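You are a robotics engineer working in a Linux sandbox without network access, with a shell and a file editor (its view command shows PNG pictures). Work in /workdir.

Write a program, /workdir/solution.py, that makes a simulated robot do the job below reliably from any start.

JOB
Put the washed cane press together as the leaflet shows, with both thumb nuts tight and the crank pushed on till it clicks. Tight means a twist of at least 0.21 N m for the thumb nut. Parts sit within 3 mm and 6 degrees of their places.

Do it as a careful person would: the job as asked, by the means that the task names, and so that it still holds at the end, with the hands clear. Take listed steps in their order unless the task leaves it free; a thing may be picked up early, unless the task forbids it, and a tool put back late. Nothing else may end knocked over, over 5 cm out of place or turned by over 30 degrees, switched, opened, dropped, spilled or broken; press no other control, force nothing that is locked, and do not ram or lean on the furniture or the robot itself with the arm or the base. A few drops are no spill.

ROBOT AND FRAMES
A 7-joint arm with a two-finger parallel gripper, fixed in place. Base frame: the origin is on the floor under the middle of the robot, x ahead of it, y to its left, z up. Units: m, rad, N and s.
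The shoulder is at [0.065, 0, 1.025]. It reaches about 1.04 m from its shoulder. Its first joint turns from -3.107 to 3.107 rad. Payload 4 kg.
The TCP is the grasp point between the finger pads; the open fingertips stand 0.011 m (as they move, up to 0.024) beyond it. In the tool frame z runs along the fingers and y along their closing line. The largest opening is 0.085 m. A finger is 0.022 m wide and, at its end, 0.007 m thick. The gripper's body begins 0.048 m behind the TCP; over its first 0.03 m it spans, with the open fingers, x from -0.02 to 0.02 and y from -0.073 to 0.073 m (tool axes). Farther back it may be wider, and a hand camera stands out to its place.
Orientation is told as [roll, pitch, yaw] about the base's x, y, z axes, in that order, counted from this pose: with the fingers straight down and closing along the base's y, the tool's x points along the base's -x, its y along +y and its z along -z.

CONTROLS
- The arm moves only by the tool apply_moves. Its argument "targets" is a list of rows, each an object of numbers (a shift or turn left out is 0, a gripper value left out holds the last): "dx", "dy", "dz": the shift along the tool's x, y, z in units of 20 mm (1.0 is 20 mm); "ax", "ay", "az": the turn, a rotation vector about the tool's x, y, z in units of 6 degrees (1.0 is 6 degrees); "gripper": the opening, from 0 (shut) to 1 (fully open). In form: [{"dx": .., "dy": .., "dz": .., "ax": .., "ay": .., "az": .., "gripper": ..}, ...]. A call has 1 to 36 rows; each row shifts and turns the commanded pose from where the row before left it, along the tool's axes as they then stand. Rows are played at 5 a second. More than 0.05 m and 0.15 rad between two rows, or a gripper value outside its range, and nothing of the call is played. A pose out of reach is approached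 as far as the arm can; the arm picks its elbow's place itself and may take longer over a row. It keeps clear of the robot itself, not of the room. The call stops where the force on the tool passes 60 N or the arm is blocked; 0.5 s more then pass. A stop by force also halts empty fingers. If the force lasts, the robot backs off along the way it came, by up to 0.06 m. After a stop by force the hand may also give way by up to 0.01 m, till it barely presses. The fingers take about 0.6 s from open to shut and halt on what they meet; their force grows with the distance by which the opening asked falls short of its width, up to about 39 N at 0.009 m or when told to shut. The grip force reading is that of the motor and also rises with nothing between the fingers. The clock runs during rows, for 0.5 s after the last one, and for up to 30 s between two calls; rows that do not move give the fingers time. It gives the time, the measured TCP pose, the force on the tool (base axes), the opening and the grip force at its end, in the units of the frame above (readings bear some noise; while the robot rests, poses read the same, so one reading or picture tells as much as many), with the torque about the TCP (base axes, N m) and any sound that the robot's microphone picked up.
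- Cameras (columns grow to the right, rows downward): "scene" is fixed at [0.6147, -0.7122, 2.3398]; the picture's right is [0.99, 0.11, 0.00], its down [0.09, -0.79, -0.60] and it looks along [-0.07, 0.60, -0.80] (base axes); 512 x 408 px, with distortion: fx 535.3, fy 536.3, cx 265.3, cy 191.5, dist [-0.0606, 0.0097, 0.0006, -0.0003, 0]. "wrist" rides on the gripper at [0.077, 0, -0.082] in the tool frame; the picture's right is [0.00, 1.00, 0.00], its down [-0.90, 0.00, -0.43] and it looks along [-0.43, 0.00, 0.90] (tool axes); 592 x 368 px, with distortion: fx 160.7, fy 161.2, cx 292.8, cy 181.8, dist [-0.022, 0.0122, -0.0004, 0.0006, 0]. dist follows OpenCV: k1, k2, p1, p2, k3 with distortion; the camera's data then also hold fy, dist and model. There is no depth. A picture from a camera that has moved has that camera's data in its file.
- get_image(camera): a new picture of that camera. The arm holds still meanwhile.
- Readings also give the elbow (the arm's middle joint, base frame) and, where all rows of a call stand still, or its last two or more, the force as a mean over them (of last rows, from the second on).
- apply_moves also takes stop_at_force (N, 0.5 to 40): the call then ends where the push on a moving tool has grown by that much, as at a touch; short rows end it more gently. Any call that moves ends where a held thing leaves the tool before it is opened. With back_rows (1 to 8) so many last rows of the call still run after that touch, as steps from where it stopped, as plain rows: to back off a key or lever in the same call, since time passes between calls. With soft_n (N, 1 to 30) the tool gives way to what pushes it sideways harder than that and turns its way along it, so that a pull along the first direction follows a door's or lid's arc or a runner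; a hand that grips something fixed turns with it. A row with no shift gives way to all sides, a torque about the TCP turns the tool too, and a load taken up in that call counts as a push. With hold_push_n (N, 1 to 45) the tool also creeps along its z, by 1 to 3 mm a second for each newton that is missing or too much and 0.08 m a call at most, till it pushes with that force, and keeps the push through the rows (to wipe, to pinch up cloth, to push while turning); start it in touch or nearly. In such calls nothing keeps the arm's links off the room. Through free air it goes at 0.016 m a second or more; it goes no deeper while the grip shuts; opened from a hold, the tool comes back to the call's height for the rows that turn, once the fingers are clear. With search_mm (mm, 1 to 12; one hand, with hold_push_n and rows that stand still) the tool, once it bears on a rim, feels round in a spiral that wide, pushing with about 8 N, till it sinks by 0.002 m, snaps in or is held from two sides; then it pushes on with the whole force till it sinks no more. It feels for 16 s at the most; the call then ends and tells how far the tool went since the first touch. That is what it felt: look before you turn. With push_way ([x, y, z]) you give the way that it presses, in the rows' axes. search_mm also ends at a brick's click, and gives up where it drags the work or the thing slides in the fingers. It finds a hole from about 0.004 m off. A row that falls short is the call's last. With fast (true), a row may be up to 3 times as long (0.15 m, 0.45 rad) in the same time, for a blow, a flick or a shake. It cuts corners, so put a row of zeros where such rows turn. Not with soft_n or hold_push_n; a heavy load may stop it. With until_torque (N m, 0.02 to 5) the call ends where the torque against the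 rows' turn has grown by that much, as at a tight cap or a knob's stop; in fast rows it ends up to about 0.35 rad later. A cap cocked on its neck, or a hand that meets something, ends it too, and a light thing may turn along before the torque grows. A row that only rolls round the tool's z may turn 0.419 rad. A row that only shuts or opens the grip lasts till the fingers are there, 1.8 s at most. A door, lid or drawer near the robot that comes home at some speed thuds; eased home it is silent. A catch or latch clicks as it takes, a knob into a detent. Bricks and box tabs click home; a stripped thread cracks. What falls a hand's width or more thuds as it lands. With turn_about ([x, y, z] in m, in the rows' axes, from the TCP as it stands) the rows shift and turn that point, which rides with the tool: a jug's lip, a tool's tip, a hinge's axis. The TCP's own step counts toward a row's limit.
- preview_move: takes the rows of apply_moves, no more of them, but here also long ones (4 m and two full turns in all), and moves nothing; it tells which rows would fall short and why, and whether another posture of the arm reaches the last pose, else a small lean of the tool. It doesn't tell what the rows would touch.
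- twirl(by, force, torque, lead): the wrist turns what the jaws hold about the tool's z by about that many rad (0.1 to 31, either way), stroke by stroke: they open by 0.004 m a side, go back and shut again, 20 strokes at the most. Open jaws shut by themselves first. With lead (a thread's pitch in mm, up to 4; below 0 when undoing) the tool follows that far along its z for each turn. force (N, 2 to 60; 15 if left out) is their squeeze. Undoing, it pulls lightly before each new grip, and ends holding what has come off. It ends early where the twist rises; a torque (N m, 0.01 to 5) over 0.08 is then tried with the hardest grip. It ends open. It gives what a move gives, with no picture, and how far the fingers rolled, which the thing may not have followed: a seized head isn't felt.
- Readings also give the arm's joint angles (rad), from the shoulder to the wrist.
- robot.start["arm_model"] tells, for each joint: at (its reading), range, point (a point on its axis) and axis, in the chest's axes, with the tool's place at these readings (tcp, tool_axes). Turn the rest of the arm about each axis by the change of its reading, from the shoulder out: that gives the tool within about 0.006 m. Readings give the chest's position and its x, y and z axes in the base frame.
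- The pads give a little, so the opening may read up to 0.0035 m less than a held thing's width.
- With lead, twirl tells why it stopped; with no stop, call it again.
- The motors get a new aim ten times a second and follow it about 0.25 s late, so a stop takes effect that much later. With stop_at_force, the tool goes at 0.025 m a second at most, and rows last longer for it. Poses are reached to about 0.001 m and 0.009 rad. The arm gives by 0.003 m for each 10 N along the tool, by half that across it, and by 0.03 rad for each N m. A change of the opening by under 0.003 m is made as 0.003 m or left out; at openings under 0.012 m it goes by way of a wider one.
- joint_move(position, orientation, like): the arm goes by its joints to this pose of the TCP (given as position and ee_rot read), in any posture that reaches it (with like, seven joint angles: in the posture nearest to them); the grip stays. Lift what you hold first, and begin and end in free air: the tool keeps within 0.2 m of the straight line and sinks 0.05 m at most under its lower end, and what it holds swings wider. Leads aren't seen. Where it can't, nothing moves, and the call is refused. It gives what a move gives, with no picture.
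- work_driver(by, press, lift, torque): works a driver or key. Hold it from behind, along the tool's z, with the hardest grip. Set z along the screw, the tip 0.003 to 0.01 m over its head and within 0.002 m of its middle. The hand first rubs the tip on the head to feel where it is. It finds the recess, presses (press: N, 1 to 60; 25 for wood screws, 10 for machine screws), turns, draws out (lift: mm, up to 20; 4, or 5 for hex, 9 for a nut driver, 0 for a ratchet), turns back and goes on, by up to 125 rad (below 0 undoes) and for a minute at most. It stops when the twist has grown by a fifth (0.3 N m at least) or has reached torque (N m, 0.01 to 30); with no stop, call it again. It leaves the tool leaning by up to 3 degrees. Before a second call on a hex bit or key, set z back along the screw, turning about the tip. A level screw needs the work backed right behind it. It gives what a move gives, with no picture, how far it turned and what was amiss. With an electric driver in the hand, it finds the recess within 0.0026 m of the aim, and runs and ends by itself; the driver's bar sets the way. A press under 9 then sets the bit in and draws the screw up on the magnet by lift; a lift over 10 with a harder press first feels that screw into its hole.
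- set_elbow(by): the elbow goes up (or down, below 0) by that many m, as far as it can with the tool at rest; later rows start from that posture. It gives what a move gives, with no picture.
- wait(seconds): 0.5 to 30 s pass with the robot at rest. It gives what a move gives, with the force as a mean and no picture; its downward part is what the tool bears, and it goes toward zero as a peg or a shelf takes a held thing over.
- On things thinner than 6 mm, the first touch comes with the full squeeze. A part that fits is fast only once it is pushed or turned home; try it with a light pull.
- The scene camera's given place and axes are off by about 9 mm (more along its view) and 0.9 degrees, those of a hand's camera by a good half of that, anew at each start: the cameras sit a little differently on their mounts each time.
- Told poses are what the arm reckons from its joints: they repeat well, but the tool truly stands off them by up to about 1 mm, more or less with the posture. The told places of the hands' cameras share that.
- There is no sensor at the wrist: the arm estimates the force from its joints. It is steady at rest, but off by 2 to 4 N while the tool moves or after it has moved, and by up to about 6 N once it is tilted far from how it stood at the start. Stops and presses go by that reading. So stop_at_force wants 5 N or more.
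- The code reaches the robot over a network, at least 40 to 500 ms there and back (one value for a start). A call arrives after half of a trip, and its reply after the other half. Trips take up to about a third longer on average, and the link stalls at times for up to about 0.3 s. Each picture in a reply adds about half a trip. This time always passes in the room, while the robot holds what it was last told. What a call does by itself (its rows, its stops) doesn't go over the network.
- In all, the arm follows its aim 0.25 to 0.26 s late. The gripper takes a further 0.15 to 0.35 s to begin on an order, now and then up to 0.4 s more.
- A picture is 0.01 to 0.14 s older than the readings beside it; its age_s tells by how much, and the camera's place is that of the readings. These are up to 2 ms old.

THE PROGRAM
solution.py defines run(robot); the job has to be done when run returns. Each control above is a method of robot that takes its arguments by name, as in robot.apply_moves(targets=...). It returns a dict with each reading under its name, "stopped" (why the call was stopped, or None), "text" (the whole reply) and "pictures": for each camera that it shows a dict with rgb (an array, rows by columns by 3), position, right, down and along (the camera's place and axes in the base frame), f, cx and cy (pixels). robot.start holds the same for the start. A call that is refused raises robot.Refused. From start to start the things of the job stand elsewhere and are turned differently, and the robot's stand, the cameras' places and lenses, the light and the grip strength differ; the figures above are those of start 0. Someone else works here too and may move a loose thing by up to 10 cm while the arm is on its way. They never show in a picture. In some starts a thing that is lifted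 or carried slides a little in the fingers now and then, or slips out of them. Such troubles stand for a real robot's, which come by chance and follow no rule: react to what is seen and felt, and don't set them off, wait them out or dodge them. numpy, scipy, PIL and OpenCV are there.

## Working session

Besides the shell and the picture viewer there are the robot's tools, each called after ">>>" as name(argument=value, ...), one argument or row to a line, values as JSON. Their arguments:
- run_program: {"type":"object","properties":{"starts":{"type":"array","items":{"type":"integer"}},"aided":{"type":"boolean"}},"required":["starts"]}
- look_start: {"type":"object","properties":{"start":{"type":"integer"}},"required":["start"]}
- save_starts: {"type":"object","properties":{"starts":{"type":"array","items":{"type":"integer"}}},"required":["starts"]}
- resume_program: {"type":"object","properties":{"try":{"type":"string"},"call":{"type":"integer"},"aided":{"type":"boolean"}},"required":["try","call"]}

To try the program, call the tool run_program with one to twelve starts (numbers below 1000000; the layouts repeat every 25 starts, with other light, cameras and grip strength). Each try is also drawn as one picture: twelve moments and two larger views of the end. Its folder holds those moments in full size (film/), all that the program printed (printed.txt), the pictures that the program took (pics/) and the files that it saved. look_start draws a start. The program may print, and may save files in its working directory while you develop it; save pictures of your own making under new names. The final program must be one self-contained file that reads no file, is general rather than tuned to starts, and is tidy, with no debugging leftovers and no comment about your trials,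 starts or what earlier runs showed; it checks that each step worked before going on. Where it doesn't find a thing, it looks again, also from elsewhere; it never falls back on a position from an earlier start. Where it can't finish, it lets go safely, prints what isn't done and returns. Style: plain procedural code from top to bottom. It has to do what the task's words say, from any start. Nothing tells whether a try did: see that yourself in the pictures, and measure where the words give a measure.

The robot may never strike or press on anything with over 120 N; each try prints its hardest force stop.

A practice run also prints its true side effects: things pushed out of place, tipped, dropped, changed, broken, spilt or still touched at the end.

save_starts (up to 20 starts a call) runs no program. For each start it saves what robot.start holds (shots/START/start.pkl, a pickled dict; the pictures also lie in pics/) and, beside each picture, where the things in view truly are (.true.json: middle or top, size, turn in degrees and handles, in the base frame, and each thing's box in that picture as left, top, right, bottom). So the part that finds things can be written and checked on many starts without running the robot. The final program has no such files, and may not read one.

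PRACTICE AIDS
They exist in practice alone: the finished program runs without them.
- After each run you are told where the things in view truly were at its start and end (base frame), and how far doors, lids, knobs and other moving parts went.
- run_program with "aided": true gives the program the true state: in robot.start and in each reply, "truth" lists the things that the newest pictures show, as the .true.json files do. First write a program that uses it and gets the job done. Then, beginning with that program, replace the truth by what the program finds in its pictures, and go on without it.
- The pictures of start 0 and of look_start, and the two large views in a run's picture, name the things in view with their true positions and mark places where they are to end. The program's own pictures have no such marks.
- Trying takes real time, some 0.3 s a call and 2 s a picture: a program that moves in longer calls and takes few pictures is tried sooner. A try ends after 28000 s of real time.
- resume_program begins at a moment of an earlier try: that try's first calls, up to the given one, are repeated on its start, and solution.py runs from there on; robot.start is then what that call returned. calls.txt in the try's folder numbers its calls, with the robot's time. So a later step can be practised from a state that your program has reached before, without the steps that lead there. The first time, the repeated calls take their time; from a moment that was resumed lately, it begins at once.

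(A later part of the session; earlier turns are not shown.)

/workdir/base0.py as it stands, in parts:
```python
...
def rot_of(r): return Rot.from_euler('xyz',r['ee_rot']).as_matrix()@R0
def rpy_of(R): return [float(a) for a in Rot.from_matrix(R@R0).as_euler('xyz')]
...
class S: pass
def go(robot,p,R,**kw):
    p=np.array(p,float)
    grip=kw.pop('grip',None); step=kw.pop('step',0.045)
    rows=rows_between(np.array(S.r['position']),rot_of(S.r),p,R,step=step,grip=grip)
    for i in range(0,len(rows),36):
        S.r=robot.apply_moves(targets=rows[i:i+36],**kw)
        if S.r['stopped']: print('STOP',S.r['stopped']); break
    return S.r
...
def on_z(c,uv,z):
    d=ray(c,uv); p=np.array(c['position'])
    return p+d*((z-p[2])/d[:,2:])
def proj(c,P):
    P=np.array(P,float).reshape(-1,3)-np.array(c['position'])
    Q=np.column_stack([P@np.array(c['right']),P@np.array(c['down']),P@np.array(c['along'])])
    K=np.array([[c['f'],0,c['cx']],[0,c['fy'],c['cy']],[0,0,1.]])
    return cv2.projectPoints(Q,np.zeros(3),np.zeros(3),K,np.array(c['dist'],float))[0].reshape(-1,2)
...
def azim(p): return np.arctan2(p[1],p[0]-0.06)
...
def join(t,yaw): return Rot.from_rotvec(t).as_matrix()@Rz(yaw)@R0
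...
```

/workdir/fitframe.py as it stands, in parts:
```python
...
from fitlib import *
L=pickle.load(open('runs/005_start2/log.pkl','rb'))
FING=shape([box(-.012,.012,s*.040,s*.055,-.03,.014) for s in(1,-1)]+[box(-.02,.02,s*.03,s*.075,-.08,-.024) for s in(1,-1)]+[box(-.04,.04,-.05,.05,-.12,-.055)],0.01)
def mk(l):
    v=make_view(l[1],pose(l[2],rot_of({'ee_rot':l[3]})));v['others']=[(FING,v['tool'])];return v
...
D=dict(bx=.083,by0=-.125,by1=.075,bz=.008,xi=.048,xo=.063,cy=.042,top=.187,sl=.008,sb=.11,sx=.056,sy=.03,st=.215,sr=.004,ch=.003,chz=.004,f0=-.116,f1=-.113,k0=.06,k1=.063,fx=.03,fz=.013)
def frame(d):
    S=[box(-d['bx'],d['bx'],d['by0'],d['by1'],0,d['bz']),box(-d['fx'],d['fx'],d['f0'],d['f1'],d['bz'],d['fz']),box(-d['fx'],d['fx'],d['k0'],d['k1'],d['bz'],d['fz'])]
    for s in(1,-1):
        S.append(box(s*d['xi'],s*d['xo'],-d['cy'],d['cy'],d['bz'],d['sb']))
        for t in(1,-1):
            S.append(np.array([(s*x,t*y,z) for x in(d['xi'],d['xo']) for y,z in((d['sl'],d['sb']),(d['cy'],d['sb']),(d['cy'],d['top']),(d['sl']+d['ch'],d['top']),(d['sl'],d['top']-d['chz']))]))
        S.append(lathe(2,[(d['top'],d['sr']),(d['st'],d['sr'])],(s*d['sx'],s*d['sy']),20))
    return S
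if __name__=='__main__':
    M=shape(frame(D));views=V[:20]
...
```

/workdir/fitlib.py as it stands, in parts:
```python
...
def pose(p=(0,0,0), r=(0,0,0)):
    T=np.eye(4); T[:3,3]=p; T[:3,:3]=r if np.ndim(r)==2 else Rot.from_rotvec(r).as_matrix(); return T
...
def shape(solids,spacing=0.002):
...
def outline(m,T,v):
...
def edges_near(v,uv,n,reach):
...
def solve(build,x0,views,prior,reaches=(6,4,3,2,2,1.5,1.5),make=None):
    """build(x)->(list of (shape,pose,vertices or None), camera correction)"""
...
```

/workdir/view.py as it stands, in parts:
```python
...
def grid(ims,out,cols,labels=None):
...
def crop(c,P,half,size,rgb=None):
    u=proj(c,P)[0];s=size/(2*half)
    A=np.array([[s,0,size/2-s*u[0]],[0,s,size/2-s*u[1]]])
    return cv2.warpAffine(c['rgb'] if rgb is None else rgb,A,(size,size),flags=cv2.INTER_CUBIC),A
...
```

View /workdir/v/a.png

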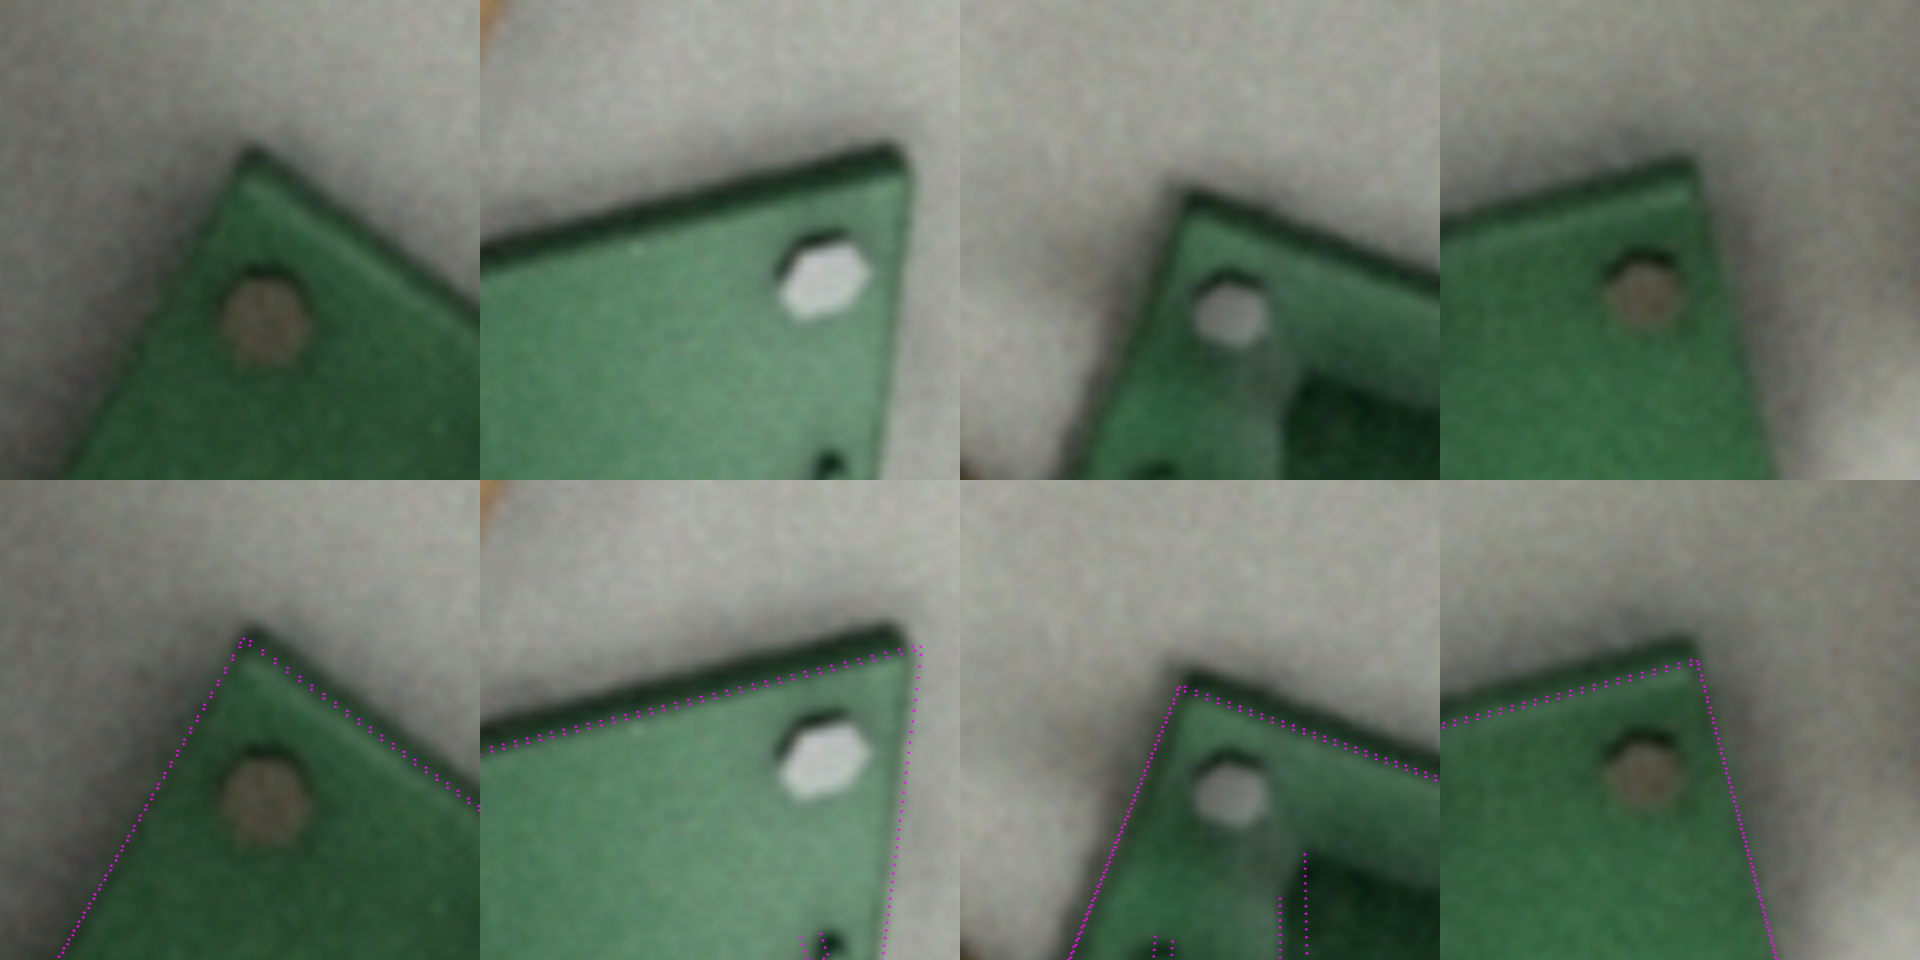

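```bash
cd /workdir; python3 - <<'E'
from view import *
ims=[]
for s in (12,13,4,19,21,18):
    d=pickle.load(open(f'shots/{s}/start.pkl','rb'));c=d['pictures']['scene'];R=rot_of(d);p=np.array(d['position'])
    im,A=crop(c,p+[0,0,.11],75,620)
    for q in [(0,0,0),(.077,0,-.082),(0,0,-.142),(0,.073,-.048),(0,-.073,-.048),(0,0,-.2)]:
        u=proj(c,p+R@q)[0]*A[0,0]+A[:,2];cv2.circle(im,(int(u[0]),int(u[1])),4,(255,0,255),-1)
    ims.append(im);print(s,c['position'],c['along'],np.linalg.norm(p-c['position']),620/150*c['f']/np.linalg.norm(p-c['position'])/1000,'px/mm')
grid(ims,'v/a.png',3)
E
```

```text
12 [ 0.2769 -0.2295  1.7486] [ 0.1356  0.556  -0.8201] 0.8042656650634789 2.4956264501335483 px/mm
13 [ 0.3685 -0.3872  1.7282] [ 0.1513  0.6197 -0.7701] 0.9423143902116745 2.312490773746794 px/mm
4 [-0.3618  0.6474  1.6702] [ 0.5858 -0.5671 -0.579 ] 1.0063099572199412 2.1986996327114237 px/mm
19 [ 0.724  -0.5984  1.6091] [-0.1363  0.7083 -0.6927] 0.8177358497705722 2.100694660525512 px/mm
21 [-0.0462  0.8602  1.699 ] [ 0.3942 -0.7067 -0.5875] 1.1319383419603737 1.9546765502274945 px/mm
18 [ 0.1978 -1.2385  1.8146] [ 0.1794  0.7015 -0.6897] 1.1761845135861975 1.881144758986136 px/mm
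```

View /workdir/v/a.png

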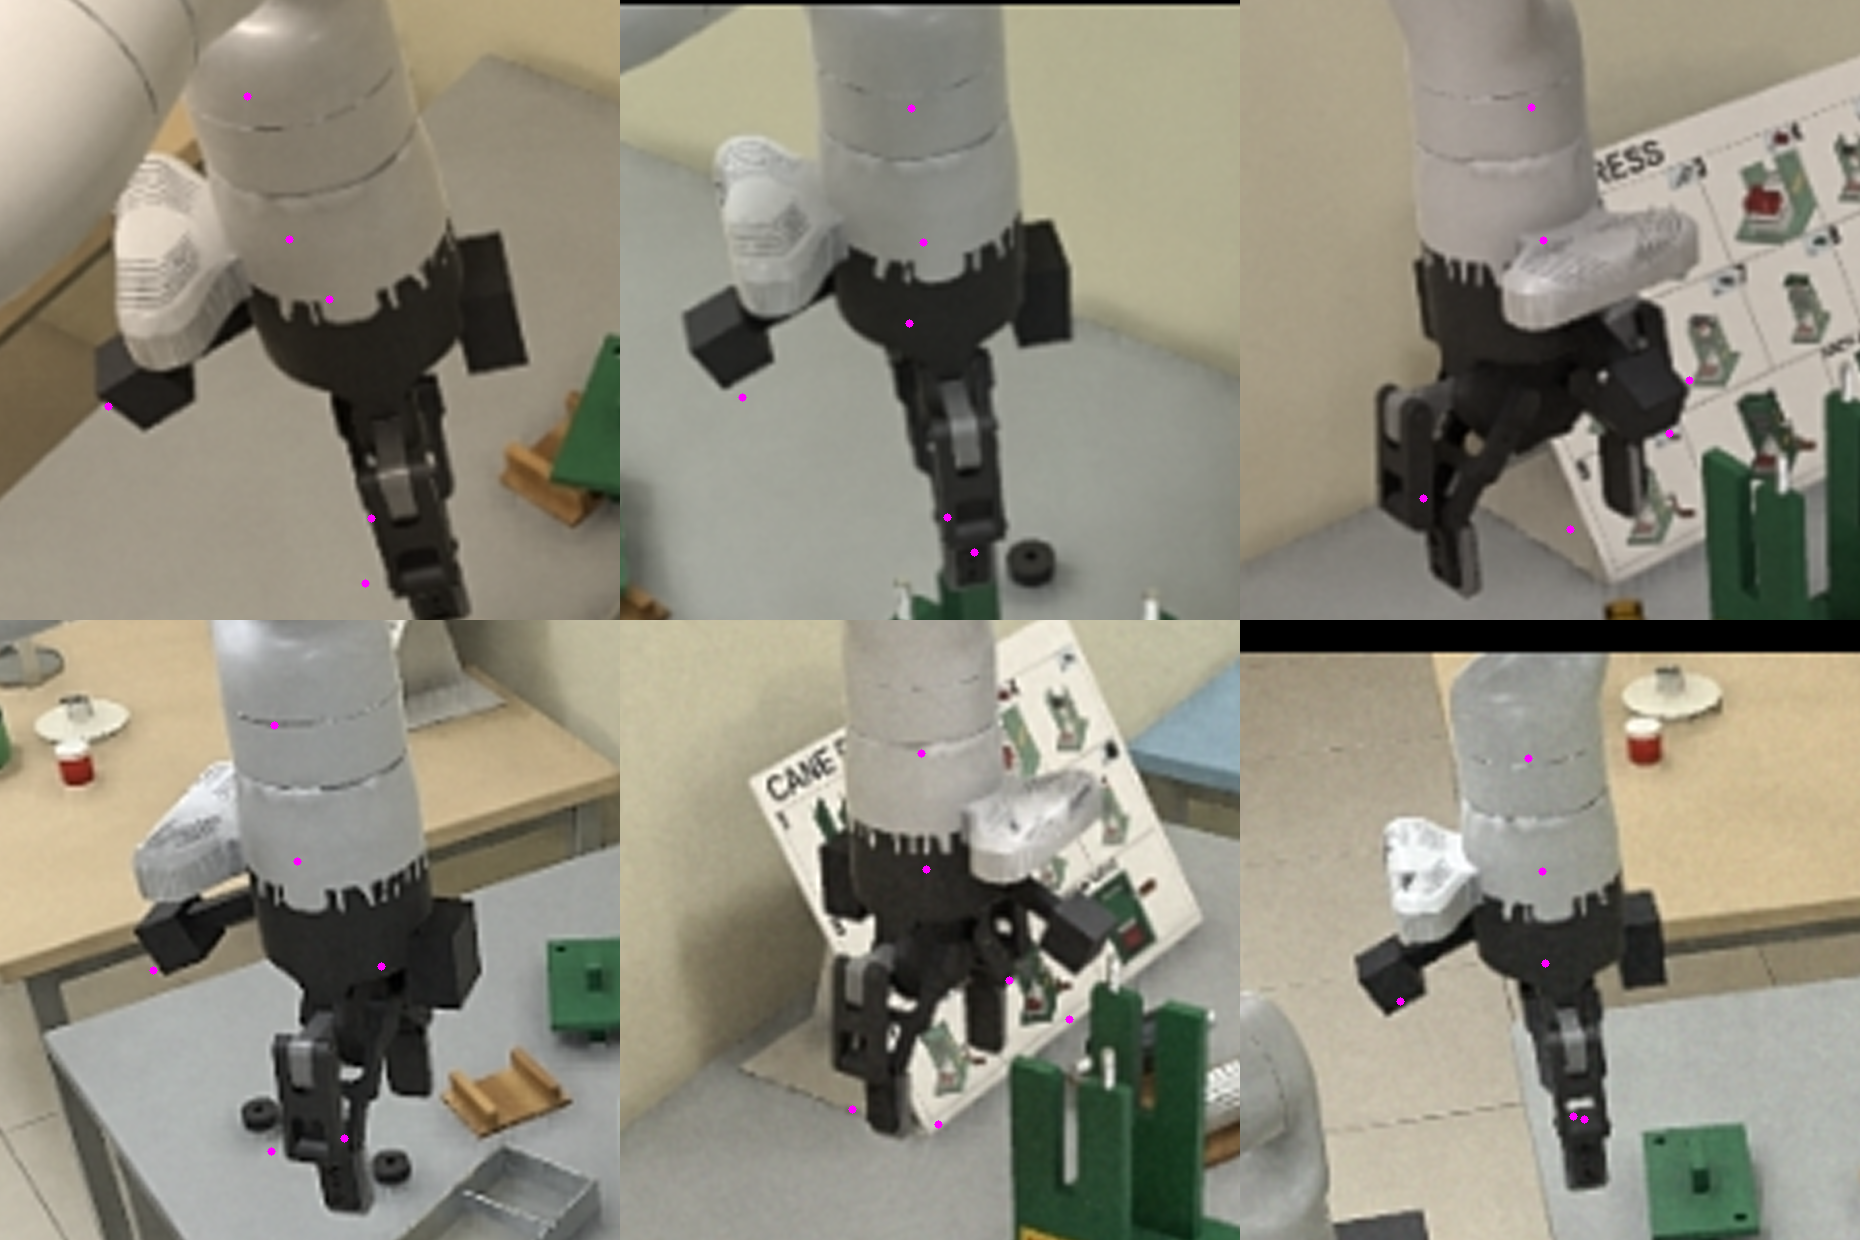

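```bash
cd /workdir; cat > ex3.py <<'E'
SH=np.array([0.06,0,1.025]);UP,FO,HA=0.4208,0.3143,0.3095
def ik(T):
    w=T[:3,3]-HA*T[:3,2]-SH;r=np.hypot(w[0],w[1])-.005;d=np.hypot(r,w[2])
    if not .26<d<.725: return None
    q1=np.arctan2(w[1],w[0]);q4=np.arccos((d*d-UP**2-FO**2)/(2*UP*FO))
    q2=np.arctan2(r,w[2])-np.arctan2(FO*np.sin(q4),UP+FO*np.cos(q4))
    M=Rot.from_euler('ZY',[q1,q2+q4]).as_matrix().T@T[:3,:3]@np.diag([-1,-1,1])
    a,b,c=Rot.from_matrix(M).as_euler('ZYZ')
    q=np.array([q1,q2,0,q4,-a,b,-c])
    return q if abs(b)<1.95 and abs(c)<2.95 else None
def jm(robot,T):
    q=ik(T);t=S.r['t']
    S.r=robot.joint_move(position=[float(a) for a in T[:3,3]],orientation=rpy_of(T[:3,:3]),like=[float(a) for a in q])
    print('jm',round(S.r['t']-t,1),q.round(2),S.r['joint angles'],(np.array(S.r['position'])-T[:3,3]).round(4),S.r['stopped'])
def run(robot):
    S.r=robot.start
    T={}
    for t in robot.start['truth']: T.setdefault(t['name'],[]).append(t)
    c=robot.start['pictures']['scene'];g=c['rgb'].astype(float);m=((g[...,1]>1.25*g[...,0])&(g[...,1]>1.15*g[...,2])).astype(np.uint8)
    n,lab,st,ce=cv2.connectedComponentsWithStats(m);k=1+st[1:,4].argmax();F=on_z(c,[ce[k]],0.80)[0];print(F)
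    log=[]
    def shot(tag):
        r=robot.get_image(camera='wrist'); log.append((tag,r['pictures']['wrist'],r['position'],r['ee_rot'],r.get('truth')))
    def up(z=1.06):
        p=np.array(S.r['position']);p[2]=max(p[2],z);go(robot,p,rot_of(S.r))
    def visit(p,R,tag):
        H=pose([p[0],p[1],1.06],R)
        if ik(pose(p,R)) is None or ik(H) is None: return False
        up();jm(robot,H);go(robot,p,R);shot(tag);return True
    az=azim(F)
    for j,tl in ((-2.7,0),(-1.8,.3),(-.9,-.2),(0,0),(.9,-.3),(1.8,.3),(2.7,-.4),(-2.7,-.5),(-1.5,-.5),(1.5,-.5)):
        R=join(np.zeros(3),az+np.pi+j)@Rot.from_rotvec([0,tl,0]).as_matrix()
        visit(np.array([F[0],F[1],1.02])-R[:,2]*[.1,.1,0],R,'frame')
    others=[np.array(t['centre']) for ts in T.values() for t in ts]
    for name in T:
        for t in T[name]:
            C=np.array(t['centre']);cnt=0
            for k,a in enumerate(np.radians(t['yaw'])+np.arange(8)*np.pi/4):
                d=np.array([np.cos(a),np.sin(a),0])
                R=join(np.cross([0,0,-1.],-d)*0.7,a+np.pi)
                p=C+d*(0.015+max(t['size'][:2])/2);p[2]=0.795 if t['foot_top_z'][1]<0.78 else 0.81
                if 'roller' in name: continue
                if min(np.linalg.norm((p+d*s-F)[:2]) for s in (0,.1,.2,.3))<0.16: continue
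                if any(np.linalg.norm((p+d*s-o)[:2])<0.09 for s in (0,.05,.1) for o in others if np.linalg.norm(o-C)>0.01 and o[2]>0.76): continue
                if name in('thumb nut','juice pan') and cnt>=2: break
                cnt+=visit(p,R,name)
    up()
    pickle.dump(log,open('log.pkl','wb'))
E
cat base0.py fitlib.py ex3.py > solution.py
```

```text
(no output)
```

>>> run_program(
  starts=[18],
  aided=true,
)

```text
start 18: the program crashed; ended at 5 s after 4 calls; force stops 0; side effects: none; picture: runs/006_start18/film.png
truly, at the start (base frame, m): juice pan middle [0.413, -0.06, 0.756], turned -91.0 degrees; pulp strainer middle [0.605, 0.013, 0.766], turned -37.0 degrees; drive roller middle [0.495, -0.38, 0.773], turned 55.0 degrees; bearing block middle [0.301, -0.276, 0.758], turned 149.0 degrees; bearing block middle [0.323, -0.153, 0.758], turned 33.0 degrees; pressure roller middle [0.589, -0.372, 0.773], turned 6.0 degrees; top yoke middle [0.381, 0.168, 0.767], turned -96.0 degrees; thumb nut middle [0.592, 0.247, 0.749], turned 139.0 degrees; thumb nut middle [0.647, -0.136, 0.749], turned 160.0 degrees; press crank middle [0.476, -0.563, 0.753], turned -36.0 degrees
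truly, at the end (base frame, m): juice pan middle [0.413, -0.06, 0.756], turned -91.0 degrees; pulp strainer middle [0.605, 0.013, 0.766], turned -37.0 degrees; drive roller middle [0.495, -0.38, 0.773], turned 55.0 degrees; bearing block middle [0.301, -0.276, 0.758], turned 149.0 degrees; bearing block middle [0.323, -0.153, 0.758], turned 33.0 degrees; pressure roller middle [0.589, -0.372, 0.773], turned 6.0 degrees; top yoke middle [0.381, 0.168, 0.767], turned -96.0 degrees; thumb nut middle [0.592, 0.247, 0.749], turned 139.0 degrees; thumb nut middle [0.647, -0.136, 0.749], turned 160.0 degrees; press crank middle [0.476, -0.563, 0.753], turned -36.0 degrees; roller cradle middle [0.542, -0.369, 0.749], turned -93.0 degrees; leaflet middle [0.778, -0.468, 0.873], turned -84.0 degrees; yoke rest middle [0.56, 0.145, 0.752], turned -90.0 degrees
[ 0.51966054 -0.20266198  0.8       ]
jm 2.5 [-0.42  0.45  0.    1.22 -0.    1.46 -2.7 ] [-0.429, 0.471, -0.021, 1.197, 0.009, 1.475, -2.707] [ 0.0006 -0.0001 -0.0001] None
Traceback (most recent call last):
  File "solution.py", line 220, in run
    visit(np.array([F[0],F[1],1.02])-R[:,2]*[.1,.1,0],R,'frame')
    ~~~~~^^^^^^^^^^^^^^^^^^^^^^^^^^^^^^^^^^^^^^^^^^^^^^^^^^^^^^^
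  File "solution.py", line 216, in visit
    up();jm(robot,H);go(robot,p,R);shot(tag);return True
                                   ~~~~^^^^^
  File "solution.py", line 210, in shot
    r=robot.get_image(camera='wrist'); log.append((tag,r['pictures']['wrist'],r['position'],r['ee_rot'],r.get('truth')))
                                                                              ~^^^^^^^^^^^^
KeyError: 'position'
```

```bash
cd /workdir; sed -i "s/r\['position'\],r\['ee_rot'\],r.get('truth')))/S.r['position'],S.r['ee_rot'],r.get('truth')));print(r['text'],list(r)) if len(log)==1 else 0/; s/go(robot,p,R);shot(tag)/go(robot,p,R);S.r=robot.wait(seconds=0.5);shot(tag)/" ex3.py; cat base0.py fitlib.py ex3.py > solution.py
```

```text
(no output)
```

>>> run_program(
  starts=[18,23],
  aided=true,
)

```text
start 18: the program ran to its end; ended at 253 s after 126 calls; force stops 0; side effects: none; picture: runs/007_start18/film.png
truly, at the start (base frame, m): juice pan middle [0.413, -0.06, 0.756], turned -91.0 degrees; pulp strainer middle [0.605, 0.013, 0.766], turned -37.0 degrees; drive roller middle [0.495, -0.38, 0.773], turned 55.0 degrees; bearing block middle [0.301, -0.276, 0.758], turned 149.0 degrees; bearing block middle [0.323, -0.153, 0.758], turned 33.0 degrees; pressure roller middle [0.589, -0.372, 0.773], turned 6.0 degrees; top yoke middle [0.381, 0.168, 0.767], turned -96.0 degrees; thumb nut middle [0.592, 0.247, 0.749], turned 139.0 degrees; thumb nut middle [0.647, -0.136, 0.749], turned 160.0 degrees; press crank middle [0.476, -0.563, 0.753], turned -36.0 degrees
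truly, at the end (base frame, m): juice pan middle [0.413, -0.06, 0.756], turned -91.0 degrees; pulp strainer middle [0.605, 0.013, 0.766], turned -37.0 degrees; drive roller middle [0.495, -0.38, 0.773], turned 55.0 degrees; bearing block middle [0.301, -0.276, 0.758], turned 149.0 degrees; bearing block middle [0.323, -0.153, 0.758], turned 33.0 degrees; pressure roller middle [0.589, -0.372, 0.773], turned 6.0 degrees; top yoke middle [0.381, 0.168, 0.767], turned -96.0 degrees; thumb nut middle [0.592, 0.247, 0.749], turned 139.0 degrees; thumb nut middle [0.647, -0.136, 0.749], turned 160.0 degrees; press crank middle [0.476, -0.563, 0.753], turned -36.0 degrees; roller cradle middle [0.542, -0.369, 0.749], turned -93.0 degrees; leaflet middle [0.778, -0.468, 0.873], turned -84.0 degrees
  0.0006] None
jm 2.8 [-0.23  0.14  0.    1.74  0.29  0.95  2.38] [-0.274, 0.155, -0.047, 1.721, 0.29, 0.956, 2.386] [-0.0008  0.0002  0.0003] None
jm 14.0 [-0.67  0.09  0.    1.85 -0.42  0.85 -2.22] [-0.66, 0.098, 0.007, 1.838, -0.415, 0.852, -2.231] [ 0.0002  0.0002 -0.0001] None
jm 4.0 [-0.78  0.59  0.    1.11 -0.45  1.65 -1.13] [-0.777, 0.607, 0.01, 1.089, -0.461, 1.663, -1.121] [ 0.0005 -0.0003 -0.0003] None
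jm 7.3 [-0.05  0.59  0.    1.11  0.45  1.65  1.13] [-0.059, 0.609, -0.005, 1.082, 0.452, 1.667, 1.134] [ 0.      0.0002 -0.0003] None
jm 7.1 [-1.1   0.05  0.    2.02 -0.68  1.37 -1.04] [-0.932, 0.052, 0.178, 2.009, -0.682, 1.382, -1.025] [-0.0003 -0.0002  0.0001] None
jm 7.2 [0.48 0.67 0.   1.09 0.65 1.64 1.19] [0.464, 0.684, -0.033, 1.056, 0.67, 1.662, 1.189] [0.     0.0004 0.0004] None
jm 3.6 [0.46 0.22 0.   1.81 0.8  0.93 1.6 ] [0.426, 0.23, -0.035, 1.794, 0.81, 0.932, 1.595] [0.0003 0.0004 0.    ] None
jm 12.9 [-0.08  0.02  0.    2.04 -0.36  0.41 -2.65] [0.094, 0.031, 0.182, 2.037, -0.382, 0.41, -2.618] [ 0.0002  0.0001 -0.0008] None
jm 5.2 [-1.51  0.12  0.    1.94 -0.71  1.32 -1.12] [-1.419, 0.122, 0.106, 1.932, -0.723, 1.328, -1.107] [ 0.0007  0.0006 -0.0004] None
jm 2.1 [-1.32  0.46  0.    1.45 -0.49  1.74 -0.75] [-1.33, 0.471, -0.021, 1.433, -0.48, 1.744, -0.763] [0.0005 0.0003 0.0002] None
jm 5.8 [0.22 0.09 0.   1.97 0.63 1.45 0.94] [0.202, 0.098, -0.016, 1.962, 0.634, 1.447, 0.944] [ 0.0004 -0.0006 -0.0006] None
jm 6.5 [-1.32  0.01  0.    2.05 -0.67  1.39 -1.01] [-1.038, 0.014, 0.286, 2.049, -0.668, 1.393, -1.007] [ 0.0001  0.0001 -0.0001] None
jm 1.9 [-1.05  0.34  0.    1.64 -0.45  1.71 -0.67] [-1.066, 0.354, -0.017, 1.621, -0.445, 1.714, -0.67] [ 0.0003 -0.0005 -0.0002] None
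jm 2.6 [-0.38  0.07  0.    1.99 -0.69  1.36 -1.05] [-0.38, 0.079, -0.002, 1.979, -0.686, 1.358, -1.052] [-0.0001  0.0001 -0.0002] None
jm 6.5 [1.22 0.3  0.   1.7  0.59 1.55 0.9 ] [1.192, 0.305, -0.033, 1.686, 0.592, 1.56, 0.892] [0.0002 0.0001 0.    ] None
jm 3.1 [0.84 0.57 0.   1.27 0.72 1.36 1.41] [0.824, 0.583, -0.023, 1.241, 0.73, 1.372, 1.414] [-0.0002  0.0005  0.0003] None
jm 3.8 [0.65 0.22 0.   1.8  0.67 0.61 2.1 ] [0.628, 0.236, -0.03, 1.787, 0.682, 0.62, 2.091] [ 0.0002 -0.0002  0.0002] None
jm 14.0 [-1.11  0.38  0.    1.58 -0.55  0.61 -2.29] [-1.061, 0.389, 0.08, 1.567, -0.599, 0.635, -2.25] [ 0.0001  0.     -0.0003] None
jm 3.3 [-1.33  0.81  0.    0.82 -0.7   1.47 -1.6 ] [-1.325, 0.826, 0.012, 0.787, -0.707, 1.487, -1.609] [-0.0004  0.0003  0.0001] None

start 23: the program ran to its end; ended at 204 s after 106 calls; force stops 0; side effects: none; picture: runs/007_start23/film.png
truly, at the start (base frame, m): juice pan middle [0.327, 0.36, 0.756], turned 107.0 degrees; pulp strainer middle [0.515, 0.326, 0.766], turned 165.0 degrees; drive roller middle [0.479, -0.041, 0.773], turned 47.0 degrees; bearing block middle [0.394, 0.015, 0.758], turned -28.0 degrees; bearing block middle [0.662, 0.239, 0.758], turned 1.0 degrees; pressure roller middle [0.574, -0.045, 0.773], turned -2.0 degrees; top yoke middle [0.355, 0.609, 0.767], turned -25.0 degrees; thumb nut middle [0.269, 0.144, 0.749], turned -136.0 degrees; thumb nut middle [0.494, 0.405, 0.749], turned -160.0 degrees; press crank middle [0.312, -0.081, 0.753], turned -14.0 degrees; roller cradle middle [0.528, -0.036, 0.749], turned -101.0 degrees
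truly, at the end (base frame, m): juice pan middle [0.327, 0.36, 0.756], turned 107.0 degrees; pulp strainer middle [0.515, 0.326, 0.766], turned 165.0 degrees; drive roller middle [0.479, -0.041, 0.773], turned 47.0 degrees; bearing block middle [0.394, 0.015, 0.758], turned -28.0 degrees; bearing block middle [0.662, 0.239, 0.758], turned 1.0 degrees; pressure roller middle [0.574, -0.045, 0.773], turned -2.0 degrees; top yoke middle [0.355, 0.609, 0.767], turned -25.0 degrees; thumb nut middle [0.269, 0.144, 0.749], turned -136.0 degrees; thumb nut middle [0.494, 0.405, 0.749], turned -160.0 degrees; press crank middle [0.312, -0.081, 0.753], turned -14.0 degrees; roller cradle middle [0.528, -0.036, 0.749], turned -101.0 degrees
0.0004 -0.0003] None
jm 4.6 [ 0.36  0.41  0.    1.31 -0.14  1.57 -0.76] [0.349, 0.429, -0.017, 1.285, -0.133, 1.576, -0.763] [-0.0001  0.     -0.0004] None
jm 3.0 [ 0.49  0.28  0.    1.48 -0.    1.38 -0.  ] [0.48, 0.295, -0.012, 1.464, 0.003, 1.384, -0.002] [ 0.0003 -0.0003 -0.0004] None
jm 2.8 [0.68 0.49 0.   1.21 0.2  1.67 0.71] [0.66, 0.501, -0.028, 1.192, 0.208, 1.676, 0.707] [ 0.0001 -0.0001 -0.0003] None
jm 4.8 [ 0.24  0.39  0.    1.37 -0.27  1.53  2.08] [0.197, 0.4, -0.065, 1.353, -0.241, 1.525, 2.058] [-0.0001 -0.0005  0.0001] None
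jm 2.5 [ 0.73 -0.02  0.    1.92  0.3   0.95  2.32] [0.634, -0.005, -0.091, 1.901, 0.304, 0.953, 2.327] [-0.0005  0.0001 -0.0004] None
jm 13.7 [ 0.17 -0.08  0.    2.01 -0.44  0.88 -2.15] [0.187, -0.066, 0.017, 2.007, -0.447, 0.874, -2.14] [-0.     -0.0002  0.0002] None
jm 4.0 [ 0.08  0.43  0.    1.38 -0.44  1.58 -1.03] [0.07, 0.44, -0.012, 1.365, -0.429, 1.581, -1.038] [-0.0001  0.0003  0.0003] None
jm 6.7 [0.91 0.43 0.   1.38 0.44 1.58 1.03] [0.888, 0.442, -0.03, 1.365, 0.449, 1.587, 1.025] [-0.      0.0003  0.0003] None
jm 2.5 [1.57 0.49 0.   1.41 0.61 1.61 1.  ] [1.541, 0.501, -0.037, 1.386, 0.621, 1.625, 0.993] [-0.0006  0.0003 -0.0004] None
jm 2.6 [ 1.64 -0.02  0.    2.09  0.8   1.06  1.39] [1.627, -0.003, -0.017, 2.07, 0.81, 1.065, 1.388] [-0.0006  0.0005  0.0001] None
jm 4.3 [1.03 0.86 0.   0.72 0.63 1.88 1.16] [1.025, 0.88, -0.016, 0.679, 0.644, 1.902, 1.173] [-0.0001  0.     -0.0004] None
jm 7.3 [-0.69  0.03  0.    2.04 -0.71  1.32 -1.1 ] [-0.55, 0.031, 0.148, 2.032, -0.712, 1.323, -1.093] [-0.0003 -0.0001 -0.0001] None
jm 3.7 [ 0.02  0.76  0.    0.92 -0.7   1.49 -1.5 ] [0.023, 0.77, 0.024, 0.902, -0.721, 1.501, -1.497] [-0.0001 -0.0006 -0.0003] None
jm 10.7 [1.52 0.52 0.   1.36 0.74 1.08 1.68] [1.518, 0.529, 0.01, 1.333, 0.724, 1.089, 1.693] [ 0.0002 -0.0001  0.0001] None
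jm 7.5 [-0.06  0.2   0.    1.83 -0.45  1.65 -0.65] [-0.033, 0.208, 0.035, 1.822, -0.454, 1.66, -0.644] [ 0.0001 -0.0001  0.0001] None
jm 4.1 [1.05 0.33 0.   1.65 0.32 1.78 0.47] [1.018, 0.346, -0.045, 1.63, 0.33, 1.794, 0.456] [-0.      0.0001 -0.0002] None
jm 3.5 [1.15 0.61 0.   1.2  0.71 1.4  1.41] [1.131, 0.62, -0.031, 1.176, 0.728, 1.415, 1.408] [-0.0003 -0.0001  0.0001] None
jm 7.5 [-1.07  0.24  0.    1.78 -0.45  1.66 -0.66] [-1.063, 0.253, 0.012, 1.763, -0.452, 1.672, -0.658] [-0.0002  0.0004  0.0002] None
jm 1.7 [-0.67  0.49  0.    1.41 -0.24  1.9  -0.36] [-0.688, 0.497, -0.026, 1.389, -0.23, 1.911, -0.37] [ 0.0004  0.0002 -0.0001] None
```

```bash
cd /workdir; grep -v '^jm' runs/007_start18/printed.txt | head; python3 - <<'E'
from view import *
ims=[];lab=[]
for s in (18,23):
    L=pickle.load(open(f'runs/007_start{s}/log.pkl','rb'))
    TR=json.load(open(f'shots/{s}/pics/000_scene.true.json'))['things']
    for i,l in enumerate(L):
        if l[0] in('frame','juice pan'): continue
        t=min((t for t in TR if t['name']==l[0]),key=lambda t:np.linalg.norm(np.array(t['centre'])-l[2]))
        ims.append(crop(l[1],t['centre'],{'bearing block':36,'thumb nut':30,'pulp strainer':60}.get(l[0],95),330)[0]);lab.append(f'{s}:{i}')
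grid(ims,'v/a.png',6,lab)
E
```

```text
[ 0.51966054 -0.20266198  0.8       ]
taken ['stopped', 'text', 'taken', 'truth', 'pictures']
```

View /workdir/v/a.png

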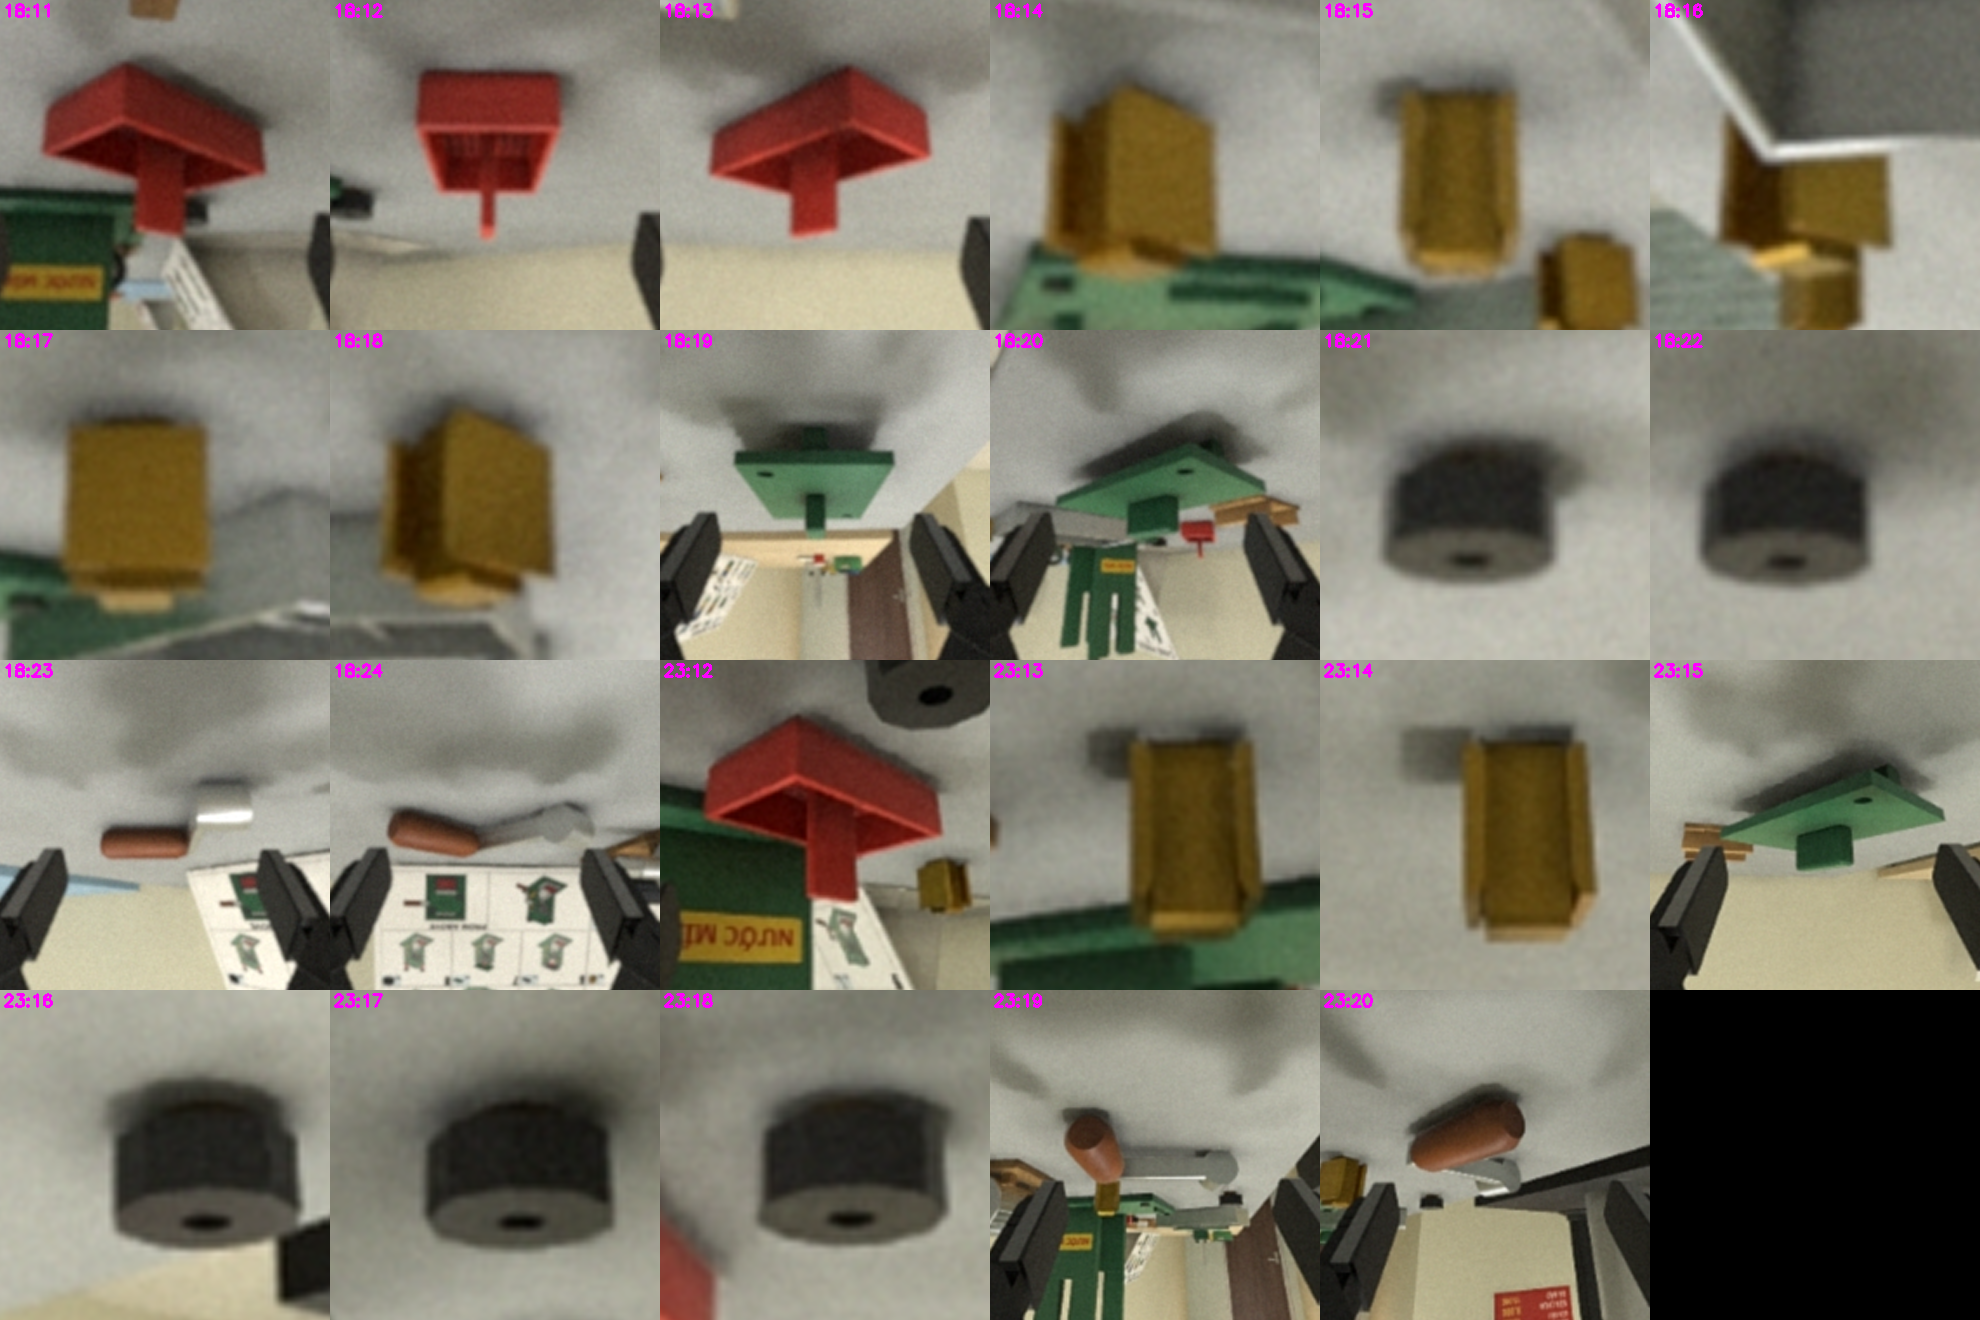

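```bash
cd /workdir; cat > t2.py <<'E'
from view import *
from fitlib import *
from fitframe import frame,mk,D
import sys
D.update(bx=.085,by0=-.130,by1=.075,bz=.010,xi=.049,xo=.061,cy=.042,top=.200,sl=.0086,sb=.110,sx=.055,sy=.028,st=.2265,sr=.0032,ch=.003,chz=.006,f0=-.119,f1=-.115,k0=.058,k1=.062,fz=.015)
def support(m,T,v,sig=1.5):
    i,uv,n,w=outline(m,T,v)
    if not len(i): return 0,0
    d,q=edges_near(v,uv,n,3);return (w*q*np.exp(-d*d/2/sig**2)).sum(),w.sum()
if __name__=='__main__':
  M=shape(frame(D));out={}
  for s,run,x0 in((2,'005_start2',[.5485,.0527,-1.567]),(18,'007_start18',None),(23,'007_start23',None)):
    L=pickle.load(open(f'runs/{run}/log.pkl','rb'));V=[mk(l) for l in L];views=[v for v,l in zip(V,L) if l[0] in('frame','side')]
    if x0 is None:
        F=np.mean([l[2] for l in L[:4]],0);best=(0,)
        for dx in np.arange(-.04,.041,.01):
          for dy in np.arange(-.04,.041,.01):
            for a in np.radians(np.arange(-115,-70,5)):
                T=pose([F[0]+dx,F[1]+dy,.74],[0,0,a]);sc=np.sum([support(M,T,v,3) for v in views[:4:3]],0);best=max(best,(sc[0]/sc[1],F[0]+dx,F[1]+dy,a))
        x0=list(best[1:]);print(best)
    def b(x): return [(M,pose([x[0],x[1],x[9]],[x[10],x[11],x[2]]),None)],pose(x[3:6],x[6:9])
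    x=x0+[0]*6+[.74,0,0]
    x,sd,rms=solve(b,x,views,[1,1,1]+[.01]*3+[.02]*3+[1e-5,1e-5,1e-5],(12,10,8,8,6,6,4,4,3,3,3))
    x,sd,rms=solve(b,x,views,[1,1,1]+[.01]*3+[.02]*3+[.01,.01,.01],(3,3,3,3,2,2,2,2))
    print(s,x.round(4),rms)
    K=list(D)
    def b2(x): return [(None,pose([x[0],x[1],x[9]],[x[10],x[11],x[2]]),frame(dict(zip(K,x[12:]))))],pose(x[3:6],x[6:9])
    x2,sd,rms=solve(b2,list(x)+list(D.values()),views,[1,1,1]+[.01]*3+[.02]*3+[.01,.01,.01]+[.002]*len(K),(3,2,2,2,1.5,1.5,1.5),make=True)
    print(x2[:12].round(4),rms);print(' '.join('%s=%.1f'%(k,a*1e3) for k,a in zip(K,x2[12:])))
    out[s]=(run,x)
  pickle.dump(out,open('cal.pkl','wb'))
E
python3 t2.py
```

```text
2 [ 5.4830e-01  5.2500e-02 -1.5652e+00  1.6000e-03  6.7000e-03 -4.4000e-03
 -7.3000e-03  6.4000e-03 -8.8000e-03  7.4270e-01 -1.4000e-03  1.9000e-03] 0.3638947692901443
[ 5.4840e-01  5.2700e-02 -1.5663e+00  1.6000e-03  5.0000e-03 -1.1000e-03
 -7.5000e-03  6.4000e-03 -7.9000e-03  7.4240e-01  2.0000e-04  2.0000e-03] 0.29586258684272687
bx=84.9 by0=-129.6 by1=75.2 bz=8.6 xi=48.9 xo=61.1 cy=42.0 top=196.2 sl=8.7 sb=106.7 sx=55.0 sy=28.0 st=222.8 sr=3.2 ch=2.8 chz=4.1 f0=-119.0 f1=-114.8 k0=57.8 k1=61.9 fx=29.8 fz=13.1
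(np.float64(0.5495031460430269), np.float64(0.55495), np.float64(-0.1913), np.float64(-1.4835298641951802))
18 [ 5.5160e-01 -2.0030e-01 -1.5747e+00  2.0000e-03 -3.1000e-03 -7.3000e-03
 -3.5000e-03  1.0500e-02 -5.0000e-04  7.3800e-01  1.0000e-04  1.4000e-03] 0.411173119501378
[ 5.5230e-01 -2.0030e-01 -1.5748e+00  2.2000e-03 -3.1000e-03 -1.2000e-02
 -4.0000e-03  1.0200e-02 -1.4000e-03  7.4120e-01  1.0000e-04  1.6000e-03] 0.31240116691200975
bx=87.4 by0=-133.1 by1=77.2 bz=3.1 xi=49.6 xo=62.8 cy=42.7 top=196.8 sl=8.9 sb=104.1 sx=56.4 sy=28.6 st=223.6 sr=3.4 ch=2.8 chz=5.4 f0=-122.3 f1=-115.8 k0=61.3 k1=61.4 fx=30.6 fz=11.3
(np.float64(0.4609547479248255), np.float64(0.48140000000000005), np.float64(0.199025), np.float64(-1.5707963267948966))
23 [ 4.9810e-01  1.9920e-01 -1.5713e+00 -7.7000e-03 -1.8000e-03  3.6000e-03
  6.0000e-04  1.5400e-02  7.4000e-03  7.3860e-01 -6.0000e-04  4.0000e-04] 0.38877108126409055
[ 5.0000e-01  1.9910e-01 -1.5714e+00 -7.8000e-03 -1.9000e-03 -1.9000e-03
 -7.0000e-04  1.4900e-02  8.1000e-03  7.4090e-01  9.0000e-04  1.0000e-04] 0.26261689938876465
bx=87.7 by0=-134.0 by1=76.9 bz=3.8 xi=49.8 xo=63.3 cy=43.1 top=197.7 sl=8.8 sb=104.4 sx=56.5 sy=28.7 st=223.4 sr=4.1 ch=3.1 chz=4.9 f0=-121.3 f1=-116.9 k0=58.5 k1=61.8 fx=31.0 fz=13.6
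```

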